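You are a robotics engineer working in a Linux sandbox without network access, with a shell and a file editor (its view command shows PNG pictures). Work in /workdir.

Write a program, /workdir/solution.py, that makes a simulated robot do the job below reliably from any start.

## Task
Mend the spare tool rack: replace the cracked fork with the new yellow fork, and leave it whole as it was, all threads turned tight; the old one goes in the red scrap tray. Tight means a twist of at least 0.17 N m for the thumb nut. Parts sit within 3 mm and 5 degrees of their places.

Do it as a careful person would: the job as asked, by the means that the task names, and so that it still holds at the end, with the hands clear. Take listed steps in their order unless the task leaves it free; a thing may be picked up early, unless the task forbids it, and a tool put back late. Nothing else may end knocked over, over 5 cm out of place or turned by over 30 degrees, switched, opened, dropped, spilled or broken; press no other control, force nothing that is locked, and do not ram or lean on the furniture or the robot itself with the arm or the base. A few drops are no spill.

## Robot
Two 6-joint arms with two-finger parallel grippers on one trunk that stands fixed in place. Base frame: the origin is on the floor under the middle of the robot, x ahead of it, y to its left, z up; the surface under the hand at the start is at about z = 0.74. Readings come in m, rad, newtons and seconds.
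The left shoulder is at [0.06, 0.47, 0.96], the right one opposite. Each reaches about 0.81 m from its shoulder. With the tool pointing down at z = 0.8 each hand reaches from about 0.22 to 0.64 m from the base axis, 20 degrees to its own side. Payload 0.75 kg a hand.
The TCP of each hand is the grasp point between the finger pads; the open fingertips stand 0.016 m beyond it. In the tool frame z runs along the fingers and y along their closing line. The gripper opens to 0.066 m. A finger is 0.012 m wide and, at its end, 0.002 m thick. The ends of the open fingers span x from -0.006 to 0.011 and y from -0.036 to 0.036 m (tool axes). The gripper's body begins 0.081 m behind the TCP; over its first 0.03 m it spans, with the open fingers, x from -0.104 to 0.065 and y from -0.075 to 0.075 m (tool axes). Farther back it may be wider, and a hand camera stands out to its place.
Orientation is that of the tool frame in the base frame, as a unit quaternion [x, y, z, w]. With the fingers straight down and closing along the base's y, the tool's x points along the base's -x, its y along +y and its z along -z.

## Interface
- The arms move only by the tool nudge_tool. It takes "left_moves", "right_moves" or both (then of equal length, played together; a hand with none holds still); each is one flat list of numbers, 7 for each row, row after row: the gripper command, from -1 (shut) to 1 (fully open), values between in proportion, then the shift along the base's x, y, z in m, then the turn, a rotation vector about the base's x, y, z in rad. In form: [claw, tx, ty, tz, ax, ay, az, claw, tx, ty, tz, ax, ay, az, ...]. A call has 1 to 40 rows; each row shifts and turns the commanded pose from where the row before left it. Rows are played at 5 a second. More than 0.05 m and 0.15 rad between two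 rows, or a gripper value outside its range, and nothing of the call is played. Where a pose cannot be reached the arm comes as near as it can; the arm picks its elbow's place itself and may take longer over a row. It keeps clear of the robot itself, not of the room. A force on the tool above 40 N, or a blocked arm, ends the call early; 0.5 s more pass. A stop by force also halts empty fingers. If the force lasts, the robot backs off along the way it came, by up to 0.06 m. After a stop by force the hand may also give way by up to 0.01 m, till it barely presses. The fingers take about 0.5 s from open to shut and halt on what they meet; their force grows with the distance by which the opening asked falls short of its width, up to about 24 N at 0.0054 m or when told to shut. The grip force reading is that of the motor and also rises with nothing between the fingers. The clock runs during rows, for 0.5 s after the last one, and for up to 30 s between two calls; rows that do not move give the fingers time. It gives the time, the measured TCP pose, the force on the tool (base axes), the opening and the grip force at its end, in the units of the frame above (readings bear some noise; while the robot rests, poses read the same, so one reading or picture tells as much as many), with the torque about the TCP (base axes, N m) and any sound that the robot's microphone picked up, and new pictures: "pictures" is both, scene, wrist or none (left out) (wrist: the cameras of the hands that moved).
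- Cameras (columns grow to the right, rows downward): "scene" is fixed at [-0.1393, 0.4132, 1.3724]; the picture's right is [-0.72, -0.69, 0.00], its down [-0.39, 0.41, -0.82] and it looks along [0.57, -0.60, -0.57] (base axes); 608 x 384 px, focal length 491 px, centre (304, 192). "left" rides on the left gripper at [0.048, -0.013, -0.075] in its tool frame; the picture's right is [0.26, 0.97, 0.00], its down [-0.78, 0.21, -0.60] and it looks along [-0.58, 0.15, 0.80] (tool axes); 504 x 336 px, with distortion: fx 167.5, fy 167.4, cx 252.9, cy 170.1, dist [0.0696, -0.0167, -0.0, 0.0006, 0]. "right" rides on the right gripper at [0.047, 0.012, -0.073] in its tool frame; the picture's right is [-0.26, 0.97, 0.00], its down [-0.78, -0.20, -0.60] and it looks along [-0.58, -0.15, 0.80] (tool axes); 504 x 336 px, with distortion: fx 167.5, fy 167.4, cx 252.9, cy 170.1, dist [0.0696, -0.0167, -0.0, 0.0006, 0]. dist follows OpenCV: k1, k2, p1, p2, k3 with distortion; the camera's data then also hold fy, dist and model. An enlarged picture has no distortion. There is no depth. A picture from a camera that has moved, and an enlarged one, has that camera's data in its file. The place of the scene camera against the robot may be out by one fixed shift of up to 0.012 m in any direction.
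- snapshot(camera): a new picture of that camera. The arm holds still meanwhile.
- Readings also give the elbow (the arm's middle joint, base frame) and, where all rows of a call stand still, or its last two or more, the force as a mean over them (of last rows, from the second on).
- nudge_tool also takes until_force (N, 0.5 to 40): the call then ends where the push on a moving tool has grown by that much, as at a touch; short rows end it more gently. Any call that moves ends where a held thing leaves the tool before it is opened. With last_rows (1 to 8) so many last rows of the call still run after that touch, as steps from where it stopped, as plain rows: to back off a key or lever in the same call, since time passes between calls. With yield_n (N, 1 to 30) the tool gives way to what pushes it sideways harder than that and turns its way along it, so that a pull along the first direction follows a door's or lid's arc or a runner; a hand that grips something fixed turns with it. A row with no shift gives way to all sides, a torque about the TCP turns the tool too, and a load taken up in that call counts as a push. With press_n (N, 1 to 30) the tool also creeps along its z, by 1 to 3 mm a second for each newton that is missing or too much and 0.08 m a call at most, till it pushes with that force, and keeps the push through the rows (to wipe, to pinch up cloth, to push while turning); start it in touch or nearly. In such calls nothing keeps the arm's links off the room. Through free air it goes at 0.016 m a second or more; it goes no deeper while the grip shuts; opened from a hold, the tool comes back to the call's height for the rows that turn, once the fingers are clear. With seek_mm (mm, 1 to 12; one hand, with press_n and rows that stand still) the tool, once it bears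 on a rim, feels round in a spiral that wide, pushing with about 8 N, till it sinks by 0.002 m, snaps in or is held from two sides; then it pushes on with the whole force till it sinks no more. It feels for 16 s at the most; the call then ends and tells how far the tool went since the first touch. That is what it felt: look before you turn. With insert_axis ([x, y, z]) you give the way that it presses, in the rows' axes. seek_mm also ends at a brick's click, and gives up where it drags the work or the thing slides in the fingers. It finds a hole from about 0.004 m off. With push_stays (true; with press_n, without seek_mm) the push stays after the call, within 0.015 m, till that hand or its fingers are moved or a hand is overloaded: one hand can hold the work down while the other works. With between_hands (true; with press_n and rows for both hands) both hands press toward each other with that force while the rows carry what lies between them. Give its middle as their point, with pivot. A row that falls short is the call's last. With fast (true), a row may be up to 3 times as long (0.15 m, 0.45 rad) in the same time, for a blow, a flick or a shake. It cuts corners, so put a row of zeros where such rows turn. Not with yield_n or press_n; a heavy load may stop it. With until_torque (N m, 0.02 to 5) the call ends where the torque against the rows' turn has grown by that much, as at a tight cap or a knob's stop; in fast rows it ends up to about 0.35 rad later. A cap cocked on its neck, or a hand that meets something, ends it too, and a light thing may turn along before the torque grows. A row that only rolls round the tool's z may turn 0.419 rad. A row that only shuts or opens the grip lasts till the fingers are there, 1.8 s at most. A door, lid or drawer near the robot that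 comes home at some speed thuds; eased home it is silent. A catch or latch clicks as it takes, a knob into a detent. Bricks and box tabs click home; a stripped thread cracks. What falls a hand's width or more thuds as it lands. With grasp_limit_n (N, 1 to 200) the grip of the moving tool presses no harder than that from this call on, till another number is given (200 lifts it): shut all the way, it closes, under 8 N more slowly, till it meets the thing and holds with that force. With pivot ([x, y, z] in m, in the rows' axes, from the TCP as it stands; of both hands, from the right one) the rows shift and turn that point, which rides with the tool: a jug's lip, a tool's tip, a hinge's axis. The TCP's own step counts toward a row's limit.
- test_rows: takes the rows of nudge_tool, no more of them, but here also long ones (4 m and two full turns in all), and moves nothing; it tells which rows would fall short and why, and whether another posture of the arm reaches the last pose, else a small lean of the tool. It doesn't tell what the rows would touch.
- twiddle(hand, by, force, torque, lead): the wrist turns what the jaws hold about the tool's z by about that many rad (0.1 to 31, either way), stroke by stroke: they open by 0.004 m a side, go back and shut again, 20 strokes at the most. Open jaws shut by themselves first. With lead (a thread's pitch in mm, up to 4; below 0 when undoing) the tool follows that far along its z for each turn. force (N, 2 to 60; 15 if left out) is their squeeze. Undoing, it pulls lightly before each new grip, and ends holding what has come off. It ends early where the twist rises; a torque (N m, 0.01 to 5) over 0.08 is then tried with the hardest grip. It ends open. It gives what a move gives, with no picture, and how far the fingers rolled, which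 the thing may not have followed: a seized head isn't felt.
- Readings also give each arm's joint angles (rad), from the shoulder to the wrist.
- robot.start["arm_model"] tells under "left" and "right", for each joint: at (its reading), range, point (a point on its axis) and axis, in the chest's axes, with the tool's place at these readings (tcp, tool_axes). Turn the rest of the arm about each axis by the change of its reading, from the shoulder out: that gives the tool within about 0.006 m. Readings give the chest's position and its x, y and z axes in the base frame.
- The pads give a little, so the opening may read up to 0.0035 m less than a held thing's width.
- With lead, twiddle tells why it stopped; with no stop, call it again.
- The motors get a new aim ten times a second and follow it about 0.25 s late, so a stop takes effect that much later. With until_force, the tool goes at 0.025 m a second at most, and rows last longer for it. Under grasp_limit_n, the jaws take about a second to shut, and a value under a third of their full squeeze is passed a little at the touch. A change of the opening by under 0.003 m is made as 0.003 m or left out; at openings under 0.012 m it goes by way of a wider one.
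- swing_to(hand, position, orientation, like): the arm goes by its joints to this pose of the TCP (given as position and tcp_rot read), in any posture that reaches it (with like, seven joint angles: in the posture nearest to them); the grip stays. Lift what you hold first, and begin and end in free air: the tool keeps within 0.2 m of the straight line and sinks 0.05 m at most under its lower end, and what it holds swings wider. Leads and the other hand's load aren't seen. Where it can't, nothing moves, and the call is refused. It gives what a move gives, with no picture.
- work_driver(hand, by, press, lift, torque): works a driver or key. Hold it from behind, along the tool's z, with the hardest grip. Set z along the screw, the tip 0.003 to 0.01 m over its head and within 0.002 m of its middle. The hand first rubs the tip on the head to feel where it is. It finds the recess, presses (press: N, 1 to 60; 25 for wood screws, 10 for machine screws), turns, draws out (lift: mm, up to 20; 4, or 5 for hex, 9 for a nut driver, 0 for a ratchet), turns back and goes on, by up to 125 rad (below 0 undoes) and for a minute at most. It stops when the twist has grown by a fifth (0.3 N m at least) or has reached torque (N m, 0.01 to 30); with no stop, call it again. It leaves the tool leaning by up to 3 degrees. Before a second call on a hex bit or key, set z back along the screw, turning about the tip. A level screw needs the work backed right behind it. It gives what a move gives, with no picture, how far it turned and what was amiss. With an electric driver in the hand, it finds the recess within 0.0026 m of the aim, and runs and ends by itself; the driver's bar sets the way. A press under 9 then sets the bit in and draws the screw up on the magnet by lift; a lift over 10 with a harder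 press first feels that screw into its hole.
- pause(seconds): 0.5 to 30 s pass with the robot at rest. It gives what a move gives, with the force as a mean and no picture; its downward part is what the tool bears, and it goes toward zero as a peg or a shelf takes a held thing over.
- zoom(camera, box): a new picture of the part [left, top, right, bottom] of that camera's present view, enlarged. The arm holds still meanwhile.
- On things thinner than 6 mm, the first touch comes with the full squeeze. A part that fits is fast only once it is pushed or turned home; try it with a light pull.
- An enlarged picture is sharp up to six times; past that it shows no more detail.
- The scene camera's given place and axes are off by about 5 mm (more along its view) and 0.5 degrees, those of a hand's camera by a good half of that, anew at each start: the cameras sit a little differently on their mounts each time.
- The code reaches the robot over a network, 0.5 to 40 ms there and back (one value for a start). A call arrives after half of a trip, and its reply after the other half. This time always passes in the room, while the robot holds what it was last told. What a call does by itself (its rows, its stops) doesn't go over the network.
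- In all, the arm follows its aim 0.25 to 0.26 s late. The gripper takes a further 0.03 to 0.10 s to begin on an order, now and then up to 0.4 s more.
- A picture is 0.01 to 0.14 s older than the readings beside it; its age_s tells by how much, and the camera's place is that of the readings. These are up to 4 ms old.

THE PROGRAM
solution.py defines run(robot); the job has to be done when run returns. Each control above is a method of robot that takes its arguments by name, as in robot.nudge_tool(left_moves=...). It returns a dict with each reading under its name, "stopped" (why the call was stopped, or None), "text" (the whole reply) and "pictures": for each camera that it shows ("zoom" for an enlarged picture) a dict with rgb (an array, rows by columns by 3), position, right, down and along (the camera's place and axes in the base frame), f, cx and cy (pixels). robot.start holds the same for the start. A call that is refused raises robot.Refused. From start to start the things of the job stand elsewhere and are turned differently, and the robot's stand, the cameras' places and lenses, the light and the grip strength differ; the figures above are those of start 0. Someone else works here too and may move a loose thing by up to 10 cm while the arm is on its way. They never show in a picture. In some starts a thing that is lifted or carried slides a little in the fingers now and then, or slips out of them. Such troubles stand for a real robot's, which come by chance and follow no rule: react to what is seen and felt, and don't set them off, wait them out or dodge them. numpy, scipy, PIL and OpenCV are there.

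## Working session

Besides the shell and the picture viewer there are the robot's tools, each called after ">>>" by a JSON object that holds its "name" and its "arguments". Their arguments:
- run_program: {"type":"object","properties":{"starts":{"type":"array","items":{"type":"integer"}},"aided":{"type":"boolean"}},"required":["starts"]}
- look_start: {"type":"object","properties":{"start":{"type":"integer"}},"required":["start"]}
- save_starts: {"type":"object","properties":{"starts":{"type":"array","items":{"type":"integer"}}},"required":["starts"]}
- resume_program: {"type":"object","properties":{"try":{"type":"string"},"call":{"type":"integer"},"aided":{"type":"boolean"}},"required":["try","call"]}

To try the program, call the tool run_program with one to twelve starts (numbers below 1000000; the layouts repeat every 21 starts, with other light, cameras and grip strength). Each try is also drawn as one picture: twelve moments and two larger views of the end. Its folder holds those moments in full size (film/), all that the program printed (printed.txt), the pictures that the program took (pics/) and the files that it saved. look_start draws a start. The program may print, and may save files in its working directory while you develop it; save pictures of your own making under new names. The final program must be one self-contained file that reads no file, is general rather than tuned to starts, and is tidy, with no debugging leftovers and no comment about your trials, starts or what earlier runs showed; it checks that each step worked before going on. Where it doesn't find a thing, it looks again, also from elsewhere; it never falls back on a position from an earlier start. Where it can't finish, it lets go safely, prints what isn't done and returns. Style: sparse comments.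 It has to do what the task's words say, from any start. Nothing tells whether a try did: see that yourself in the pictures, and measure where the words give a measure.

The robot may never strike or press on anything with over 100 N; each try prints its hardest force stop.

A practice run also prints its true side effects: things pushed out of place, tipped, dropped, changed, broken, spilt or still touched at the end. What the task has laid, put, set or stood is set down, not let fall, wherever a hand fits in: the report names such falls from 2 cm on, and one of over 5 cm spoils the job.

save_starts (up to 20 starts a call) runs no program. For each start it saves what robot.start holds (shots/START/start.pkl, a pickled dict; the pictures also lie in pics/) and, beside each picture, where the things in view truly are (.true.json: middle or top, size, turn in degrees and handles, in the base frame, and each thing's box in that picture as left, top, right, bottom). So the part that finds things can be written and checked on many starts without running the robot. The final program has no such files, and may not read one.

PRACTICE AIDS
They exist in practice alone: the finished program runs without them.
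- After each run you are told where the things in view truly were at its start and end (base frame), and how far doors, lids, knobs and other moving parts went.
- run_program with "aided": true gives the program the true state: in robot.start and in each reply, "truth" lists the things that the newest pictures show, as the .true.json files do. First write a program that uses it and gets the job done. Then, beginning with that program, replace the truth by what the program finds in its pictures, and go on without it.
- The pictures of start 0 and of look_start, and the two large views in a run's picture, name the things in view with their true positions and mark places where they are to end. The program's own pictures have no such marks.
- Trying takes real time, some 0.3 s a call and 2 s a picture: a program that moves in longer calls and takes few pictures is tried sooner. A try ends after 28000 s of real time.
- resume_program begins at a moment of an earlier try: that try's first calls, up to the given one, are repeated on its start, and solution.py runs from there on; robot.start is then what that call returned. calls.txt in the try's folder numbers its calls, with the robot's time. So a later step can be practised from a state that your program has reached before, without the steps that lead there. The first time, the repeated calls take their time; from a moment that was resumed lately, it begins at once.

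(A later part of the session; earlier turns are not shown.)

```bash
cd /workdir && wc -l src/*.py
```

```text
   150 src/arm.py
    26 src/dbg.py
    41 src/dev.py
   135 src/eye.py
    74 src/find.py
    48 src/head.py
   969 src/job.py
    30 src/kin.py
    11 src/main.py
     6 src/main_dev.py
    20 src/main_tip.py
    26 src/mock.py
    65 src/model.py
    10 src/ovl.py
   107 src/plan.py
    69 src/sim.py
   278 src/vis.py
   328 src/world.py
  2393 total
```

```bash
cd /workdir && sed -n 1,480p src/job.py
```

```text
from world import *

STUD_TOP, THREAD_TOP, LEAD = .028, .0232, .001
# Twist readings (N m) of a nut that runs freely and of a tight one; the wrist's friction adds about 0.05.
FREE, TIGHT = .12, .25
# The fingers settle on the nut's ribs, so it turns by whole notches (degrees).
NOTCH, SIDE_TILT, NUT_OPENING, HOLDER_WEIGHT = 45, 5, .034, 4.5
PROBES = [(0, 0), (0, 0), (1.5, 0), (-1.5, 0), (0, 1.5), (0, -1.5), (3, 0), (-3, 0), (2, 2), (-2, -2), (2, -2), (-2, 2)]


def azimuth_of(T):
    return np.arctan2(-T[0, 1], T[1, 1])


class Job(World):
    def __init__(self, robot):
        super().__init__(robot)
        self.worker = self.helper = None
        self.sides = cycle((0, -1, 1, -1))

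    def assign_hands(self):
        left, right = [self.lever(hand, shift()) for hand in self.hands]
        self.worker = self.hands[0] if left < right - .04 else self.hands[1]
        self.helper = self.other(self.worker)
        for nut in self.nuts:
            nut.stroke = self.plan_strokes(nut)

    def lever(self, hand, T):
        return np.linalg.norm((apply(twist(hand.x[:6]) @ hand.base, hand.shoulder) - T[:3, 3])[:2])

    def free_hands(self, but=None):
        return [hand for hand in (self.worker, self.helper) if self.in_hand(hand) in (None, but)]

    def ease(self, T, grasp, room):
        return room.rate(grasp.hand, [raised(T @ grasp.T, .03), T @ grasp.T], grasp.opening)

    def station_room(self, *skip):
        return self.room(self.worker, self.old, self.new, self.strip, self.holder, *skip, alone=True)

    def rack_options(self, part):
        """The grasps in which the working hand serves the part's place on the rack, the least tilted first."""
        if part in self.nuts:
            return [part.grasp(self.worker, part.stroke[0], a) for a in part.turns]
        room = self.station_room(*self.nuts)
        scores = {t: min(self.ease(part.home, part.grasp(self.worker, t), room), .7) for t in range(12, 44, 2)}
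        if not max(scores.values()):
            raise Trouble(f'the place of the {part.name} is out of reach')
        tilts = [t for t in scores if scores[t] >= max(scores.values())]
        return [part.grasp(self.worker, t, a) for t in tilts[:10:3] for a in part.turns]

    def rooms(self, part, later=False):
        gone = [p for p in self.parts if p.mounted and later and part is self.new]
        return {hand: self.room(hand, part, *gone, alone=self.holder.hand is not self.other(hand)) for hand in self.hands}

    def best_grasp(self, T, options, rooms):
        best = 0., None
        for grasp in options:
            best = max(best, (self.ease(T, grasp, rooms[grasp.hand]), grasp), key=first)
            if best[0] >= 1:
                break
        return best

    def any_grasps(self, part, hands):
        """Ways to take a part off the table, the surest first; a fork may also be taken by one of its arms."""
        tilts = 12, 0, 24, -15, 36, -30, 46, 53
        if part not in (self.old, self.new):
            turns = (0, 180, 90, 270) if part.lie == 1 else part.turns
            return [part.grasp(hand, tilt, a) for tilt in tilts for a in turns for hand in hands]
        leans = [tool((0, 0, 0), a, tilt) for tilt in tilts for a in (0, 180)]
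        arms = [(shift(-.054 + .014 * min(L[0, 2], 0), y, .005) @ L, .013) for L in leans for y in (-.0255, .0255)]
        across = [(shift(x, 0, .0045) @ L, part.width) for L in leans for x in (-.01, -.035, .015)]
        return [Grasp(hand, *way) for way in arms + across for hand in hands]

    def places(self, part):
        """Clear poses on the table for a part, the handiest first, each with how clear it is."""
        things = Room([item for item in self.items(lambda p: p is not part and not p.hold) if item[0] is not TABLE_TOP])
        outline, side = points_of(part.items()), self.worker.sign
        outline = outline[outline[:, 2] < .001]
        centre, wish = (outline.min(0) + outline.max(0)) / 2, np.array([-.17, -.08 * side])
        grid = [np.array([x, y + self.middle]) for x in np.arange(-.205, 0, .02) for y in np.arange(-.24, .32, .02)]
        for place, a in product(sorted(grid, key=lambda p: np.linalg.norm((p - wish) * (2.5, 1))),
                                sorted(range(-180, 180, 20), key=lambda a: abs(a - 30 * side))):
            T = shift(*place, TABLE_Z) @ turn(z=np.radians(a)) @ shift(*-centre)
            P = apply(T, outline)
            clear = min((things.distance(P).min() - .005) / .02, 1)
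            if clear > 0 and P[:, 0].min() > -.235 and P[:, 1].max() < .33 + self.middle:
                yield clear, T

    def free_place(self, part, options=()):
        """A place to put a held part down, where one of the options can take it again."""
        grasp, best = part.hold._replace(T=off_the_table(part.hold.T, 0)), (0., None)
        room, rooms = self.room(grasp.hand, part), self.rooms(part, True)
        for k, (score, T) in enumerate(self.places(part)):
            if score > best[0]:
                score = min(score, self.ease(T, grasp, room))
            if score > best[0] and options:
                score = min(score, self.best_grasp(T, options, rooms)[0])
            best = max(best, (score, T), key=first)
            if best[0] >= max(1 - k / 2000, .5):
                break
        if options and best[0] < .45:
            return self.free_place(part)
        if not best[0]:
            raise Trouble(f'there is no free place for the {part.name}')
        return best[1]

    def sight_rack(self, hand):
        if not (self.look(hand) or self.look(hand, .4)):
            raise Trouble(f'the {hand.name} camera has lost the rack')

    def sight(self, hand, part):
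        """Bring the hand's and the part's poses into agreement with a picture."""
        if part.mounted:
            return self.sight_rack(hand)
        T, share = self.measure(hand, part, LOOSE)
        if share > .6:
            part.T = T
        elif part in (self.tray, *self.nuts) or not self.spot(hand, part, hand.look(FULL)):
            raise Lost(part)

    def inspect(self, part, firm=True):
        """Measure anew how a part lies in the fingers."""
        T, share = self.measure(part.hand, part, BY_THE_ENDS if part is self.strip else IN_HAND, .008, firm)
        seen = share > (.4 if part is self.holder else .5)
        if seen:
            part.hold = part.hold._replace(T=inv(T) @ part.hand.tip)
        return seen

    def approach(self, hand, T, width):
        """Travel to T, or as far back along the fingers as there is room for."""
        room = self.room(hand)
        for ahead in (0, .015, .03, .045):
            if room.rate(hand, [T @ shift(z=ahead)], width) > .3:
                break
        else:
            ahead = 0
        self.travel(hand, T @ shift(z=ahead), width)

    def take(self, part, grasp):
        hand, hover = grasp.hand, part.height + .005 - grasp.T[2, 3]
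        self.make_way(hand)
        for attempt, aside in enumerate((0, 0, 1, -1, 0, 1.8, -1.8)):
            before = part.T
            for back in (.06, .025, 0)[min(attempt, 1):]:
                G = raised(part.T @ grasp.T, hover) @ shift(z=-back)
                if back:
                    self.approach(hand, G, grasp.opening)
                else:
                    hand.settle(G, .001)
                self.sight(hand, part)
                if gap(before, part.T)[0] > .02 or gap(before, part.T)[1] > .2:
                    return False
            G = part.T @ grasp.T @ shift(y=aside * MM)
            hand.sink(raised(G, hover - .001))
            hand.move(G, .003)
            self.note('down', hand, G, part)
            if hand.tip[2, 3] - G[2, 3] < .0035:
                hand.settle(G, .0012, tries=2)
                if abs(hand.grip(0) - grasp.width + .0005) < .003:
                    self.attach(part, grasp)
                    return True
                hand.grip(grasp.opening)
            hand.move(raised(hand.tip, .02), .005)
        raise Trouble(f'the fingers do not get hold of the {part.name}')

    def attach(self, part, grasp):
        miss = inv(grasp.T) @ inv(part.T) @ grasp.hand.tip
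        miss[1, 3] = 0
        part.hold = grasp._replace(T=grasp.T @ miss)

    def lift(self, part):
        hand, start, width, push = part.hand, part.hand.tip, part.hand.width, 0
        top, risen = STUD_TOP + .008 - part.T[2, 3] if part.mounted else .012, 0.
        while risen < top - .005:
            if push > 6:
                raise Trouble(f'the {part.name} is stuck')
            hand.move(raised(start, min(risen + .013, top)), .003 if part.mounted else .006, force=(0, 0, push))
            self.check_hold(hand)
            self.note('lift', hand, start, part)
            if part.mounted and hand.width < width - .0025:
                raise Trouble(f'a finger has slid off the {part.name}')
            before, risen = risen, hand.tip[2, 3] - start[2, 3]
            push += 3 * (risen < before + .003)
        self.inspect(part, part.mounted)
        part.mounted = False
        self.note('held', hand, start, part)

    def aim(self, part, T):
        """The hand's pose that brings a held part to T, pitched as little as its reach demands."""
        for pitch in (0, -2, 2, -4, 4, -7, 7, -10, 10, -15, 15, -22, 22):
            G = off_the_table(T @ part.hold.T) @ turn(y=np.radians(pitch))
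            if all(part.hand.joints(raised(G, h)) is not None for h in (-.004, .03)):
                return G
        raise Trouble(f'the place for the {part.name} is out of reach')

    def lower(self, hand, G, depth):
        """Let the hand down from G by up to depth; True if it comes to rest on something."""
        for drop in np.arange(.004, depth + .008, .004):
            before = hand.tip[2, 3]
            hand.move(raised(G, -drop), .004)
            self.check_hold(hand)
            if hand.tip[2, 3] > before - .0015 and (hand.tip[2, 3] > G[2, 3] - drop + .004 or hand.force[2] > 13):
                return True
        return False

    def release(self, part):
        grasp = part.hold
        grasp.hand.load = 0.
        grasp.hand.relax()
        part.T, part.hold = part.T if part.mounted else part.pose, None
        grasp.hand.grip(grasp.opening)

    def set_down(self, part, T):
        """Put a held part down at T; False if something is in the way."""
        hand, clear = part.hand, .03 if T[2, 3] < TABLE_Z + .001 else .045
        self.make_way(hand)
        self.travel(hand, raised(self.aim(part, T), clear))
        self.inspect(part, False)
        G = self.aim(part, T)
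        hand.settle(raised(G, clear - .018), .002)
        touched = self.lower(hand, raised(G, clear - .018), clear)
        self.note(f'set {touched}', hand, G, part)
        if hand.tip[2, 3] > G[2, 3] + .007:
            hand.move(raised(G, clear), .006)
            return False
        self.release(part)
        part.T = level(part.T, min(T[2, 3], TABLE_Z + .002))
        hand.move(raised(G, clear), .006)
        self.sight(hand, part)
        self.note('lies', hand, G, part)
        return True

    def persist(self, step, *arguments):
        """Repeat a step until it says that it is done, finding again what gets lost on the way."""
        setbacks = 0
        for _ in range(20):
            try:
                if step(*arguments):
                    return
            except Lost as lost:
                print(lost)
                self.recover(lost.part)
            except Gone:
                raise
            except Trouble as trouble:
                setbacks += 1
                if setbacks > 2:
                    raise
                print(trouble)
                self.regroup()
        raise Trouble(f'{step.__name__} fails time and again')

    def recover(self, part):
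        if part is self.holder:
            if gap(part.T, part.home)[0] > .05:
                raise Gone('the tool holder is lost')
            part.T = part.home
            return self.back_off(self.worker)
        near = part.home is not None and np.linalg.norm((part.T - part.home)[:2, 3]) < .03
        part.mounted = False
        if not (near and self.on_studs(part)):
            self.search(self.free_hands() or [self.worker], part)

    def on_studs(self, part):
        """True if a close look shows the part on its studs."""
        part.rest(0)
        hand, last, grasp = self.worker, part.T, self.rack_options(part)[0]
        part.T = part.home
        G = part.grasp(hand, *part.stroke[:2]).T if part in self.nuts else grasp.T
        self.make_way(hand)
        self.travel(hand, shift(*part.home[:2, 3], STUD_TOP + .008) @ G @ shift(z=-.02), OPEN)
        self.sight_rack(hand)
        best = .5, last
        for z in np.linspace(part.home[2, 3], THREAD_TOP, 3) if part in self.nuts else [part.home[2, 3]]:
            part.T = shift(*part.home[:2, 3], z)
            T, share = self.measure(hand, part, ON_STUD, firm=True)
            best = max(best, (share * (abs(T[2, 3] - z) < .003), part.T), key=first)
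        part.T, part.mounted = best[1], best[1] is not last
        return part.mounted

    def back_off(self, hand):
        """Take a hand off the work, leaving there what is not yet free of it."""
        part = self.in_hand(hand)
        if part and part.mounted:
            self.release(part)
        elif not part:
            hand.relax()
            hand.grip(min(hand.width + .012, OPEN))
        hand.move(hand.tip @ shift(z=-.04), .008)

    def regroup(self):
        if self.holder.hand is not self.worker:
            self.back_off(self.worker)
            self.survey(self.worker, 2)
        for part in self.parts:
            if part.hold and part is not self.holder:
                self.park(part)

    def stage(self, part, options):
        """True once the loose part lies where one of the options can take it; else moves it toward such a place."""
        now, later = self.rooms(part), self.rooms(part, True)
        score = self.best_grasp(part.T, options, later)[0]
        if score > .4:
            return True
        goals = [T for clear, T in islice(self.places(part), 0, None, 5)
                 if clear > .5 and self.best_grasp(T, options, later)[0] > .5][:120]
        grasps = self.any_grasps(part, self.free_hands())
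        onward = [grasp for grasp in grasps if any(self.ease(T, grasp, now[grasp.hand]) > .5 for T in goals)]
        other, grasp = self.best_grasp(part.T, onward, now)
        detour = self.best_grasp(part.T, grasps, now)
        if other < min(.4, detour[0] - .1):
            (other, grasp), options = detour, onward
        drag = self.drag_nut if part in self.nuts else self.drag_fork
        if max(score, other) < .25 and part is not self.strip and drag(part):
            return False
        if score >= other * bool(onward):
            if score:
                return True
            raise Trouble(f'the {part.name} lies out of reach')
        if self.take(part, grasp):
            self.lift(part)
            self.park(part, options)
        return False

    def drag_nut(self, nut):
        """Pinch a nut however it lies and draw it along the table into the open; False if it is out of reach."""
        rooms, place = self.rooms(nut), raised(nut.T, .011)[:3, 3]
        way = np.array([-.17, -.1 * self.worker.sign]) - place[:2]
        pulls = [shift(*way * scale * min(1, .06 / np.linalg.norm(way * scale))) for scale in ((1, 1), (1, .3), (1, 0), (.3, 1))]
        ways = [(hand, tool(place, a * hand.sign, tilt) @ shift(z=depth), pull) for depth in (.003, -.002) for pull in pulls
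                for tilt in (36, 46, 54, 24, 12) for a in (0, 8, -8, 16, -16, 30, -30, 50, 70) for hand in self.free_hands()]
        score, hand, T, pull = max(((min(rooms[hand].rate(hand, [T, T @ shift(z=-.03), pull @ T], .04), .5), hand, T, pull)
                                    for hand, T, pull in ways), key=first)
        if score:
            self.make_way(hand)
            self.approach(hand, T @ shift(z=-.05), .04)
            hand.settle(T @ shift(z=-.02), .002)
            hand.settle(T, .0015, tries=3)
            hand.grip(0)
            hand.move(pull @ T, .004)
            hand.grip(.04)
            hand.move(hand.tip @ shift(z=-.03), .006)
            self.search(self.free_hands(), nut)
        return score > 0

    def drag_fork(self, fork):
        """Draw a fork into the open with the shut fingertips, between its arms or on its plate; False if out of reach."""
        rooms, best = self.rooms(fork), (0.,)
        outward = np.copysign(1, -.17 - apply(fork.T, (-.03, 0, 0))[0])
        pulls = [shift(outward * d * np.cos(a), d * np.sin(a)) for d in (.055, .035) for a in (0, .8, -.8)]
        for x, pull, tilt, a, hand in product((SEAT_X, -.01, .015), pulls, (15, 25, 35, 45),
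                                              (0, 25, 50, -25, 80, -45), self.free_hands()):
            T = tool(apply(fork.T, (x, 0, .006)), a * hand.sign, tilt)
            if best[0] < .55 and (x > SEAT_X or fork.T[:3, 0] @ pull[:3, 3] > -.6 * np.linalg.norm(pull[:3, 3])):
                best = max(best, (rooms[hand].rate(hand, [T, raised(T, .03), pull @ T], 0), hand, x, T, pull), key=first)
        if not best[0]:
            return False
        _, hand, x, T, pull = best
        self.make_way(hand)
        self.travel(hand, raised(T, .025) @ shift(z=-.02), .04)
        self.sight(hand, fork)
        point = apply(fork.T, (x, 0, .006))
        if np.linalg.norm(point - T[:3, 3]) < .015:
            T = pose(T[:3, :3], point)
            hand.grip(.003)
            hand.settle(raised(T, .012), .002)
            hand.move(T, .003, force=(0, 0, -3 * (x > SEAT_X)))
            hand.move(pull @ T, .003, force=(0, 0, -3 * (x > SEAT_X)))
            hand.move(raised(hand.tip, .03), .006)
            self.search(self.free_hands(), fork)
        return True

    def fetch(self, part, options):
        """True once the part is held in one of these grasps; a nut that has tipped over is stood up first."""
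        ways = lambda: part.tipping_grasps(self.free_hands(part)) if part.lie else options
        if not part.hold:
            if not (self.stage(part, ways()) and self.take(part, self.best_grasp(part.T, ways(), self.rooms(part))[1])):
                return False
            self.lift(part)
            if part.lie:
                part.tip_up()
                self.park(part, ways())
                self.examine(self.free_hands(), part)
        return bool(part.hold)

    def park(self, part, options=()):
        for _ in range(3):
            if not part.hold or self.set_down(part, self.free_place(part, options)):
                return True
            self.take_stock(part.hand)
        raise Trouble(f'the {part.name} cannot be put down')

    def take_stock(self, hand):
        """Find again all that lies on the table."""
        for part in self.parts:
            if not (part.mounted or part.hold):
                self.search(self.free_hands() or [hand], part)

    def dismount(self, part):
        """Take a part off the studs and put it aside."""
        if part.mounted and part in self.nuts:
            self.unscrew(part)
        elif part.mounted and self.take(part, self.rack_options(part)[0]):
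            self.lift(part)
        if part.mounted:
            return False
        return self.put_away() if part is self.old else self.park(part, self.rack_options(part))

    def put_on(self, part, seat, yaw=0.):
        """Lower a held part over the studs until it rests at the height of its seat."""
        hand, over, misses = part.hand, shift(*part.home[:2, 3], STUD_TOP + .004) @ turn(z=yaw), 0
        self.make_way(hand)
        if gap(hand.tip, self.aim(part, over))[0] > .02:
            self.travel(hand, raised(self.aim(part, over), .02))
            self.look(hand)
        hand.settle(raised(self.aim(part, over), .005), .002)
        for _ in range(20):
            self.sight_rack(hand)
            self.inspect(part)
            G = shift(*np.multiply(PROBES[misses % len(PROBES)], MM)) @ self.aim(part, over)
            hand.sink(G)
            self.note('over', hand, G, part)
            self.lower(hand, G, over[2, 3] - seat + .004)
            self.note('probe', hand, G, part)
            if part.pose[2, 3] < min(seat + .0035, (seat + STUD_TOP) / 2):
                return
            misses += np.linalg.norm((hand.tip - G)[:2, 3]) < .001
            hand.move(raised(G, .005), .003)
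        raise Trouble(f'the {part.name} does not go onto the studs')

    def mount(self, part):
        if part.mounted:
            return True
        if not self.fetch(part, self.rack_options(part)):
            return False
        hand = part.hand
        self.put_on(part, part.home[2, 3], np.pi * (abs(azimuth_of(part.hold.T)) > np.pi / 2))
        self.release(part)
        part.T, part.mounted = part.home, True
        hand.move(raised(hand.tip, STUD_TOP + .008 - hand.tip[2, 3]), .004)
        self.sight_rack(hand)
        T, share = self.measure(hand, part, LOOSE, firm=True)
        self.note('lies', hand, hand.tip, part)
        if share < .4 or gap(T, part.home)[0] > .006:
            raise Lost(part)
        return True

    def plan_strokes(self, nut):
        """Tilt, middle azimuth, half swing and half roll of the stroke that turns this nut by the most notches."""
        hand, room = self.worker, self.station_room(nut)

        def free(stroke, phase, bend):
            poses = [self.nut_pose(nut, stroke, phase, z) for z in (nut.home[2, 3], STUD_TOP + .003)]
            return room.rate(hand, poses, NUT_OPENING) > .35 and hand.joints(poses[0])[2] > LIMITS[2, 0] + bend

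        azimuths = np.arange(-96, 97, 6) + 30 * hand.sign
        for bend in (.28, .18, .07):
            best = 0, None
            for tilt in range(4, 42, 2):
                ok = np.flatnonzero(np.diff([0] + [free((tilt, a, 0, 0), 0, bend) for a in azimuths] + [0])).reshape(-1, 2)
                if not len(ok) or best[0] == 4:
                    continue
                low, high = azimuths[max(ok, key=np.diff) - (0, 1)]
                most = np.degrees(np.arcsin(min(np.sin(np.radians(SIDE_TILT)) / np.sin(np.radians(tilt)), 1)))
                for notches in range(best[0] + 1, 5):
                    swing = min(high - low, notches * NOTCH) / 2
                    plan = tilt, (low + high) / 2, swing, notches * NOTCH / 2 - swing
                    if swing >= 15 and plan[3] <= most and all(free(plan, s, bend) for s in (-1, -.5, .5, 1)):
                        best = notches, plan
            if best[0]:
                return best[1]
        raise Trouble('a thumb nut is out of reach')

    def nut_pose(self, nut, plan, phase, z=None):
        tilt, azimuth, swing, roll = plan
        z = nut.T[2, 3] if z is None else z
        return shift(*nut.home[:2, 3], z) @ nut.grasp(self.worker, tilt, azimuth + phase * swing).T @ turn(z=-np.radians(phase * roll))

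    def sweep(self, nut, plan, start, end, width, step=8., **options):
        n = int(abs(end - start) * (plan[2] + plan[3]) / step) + 1
```

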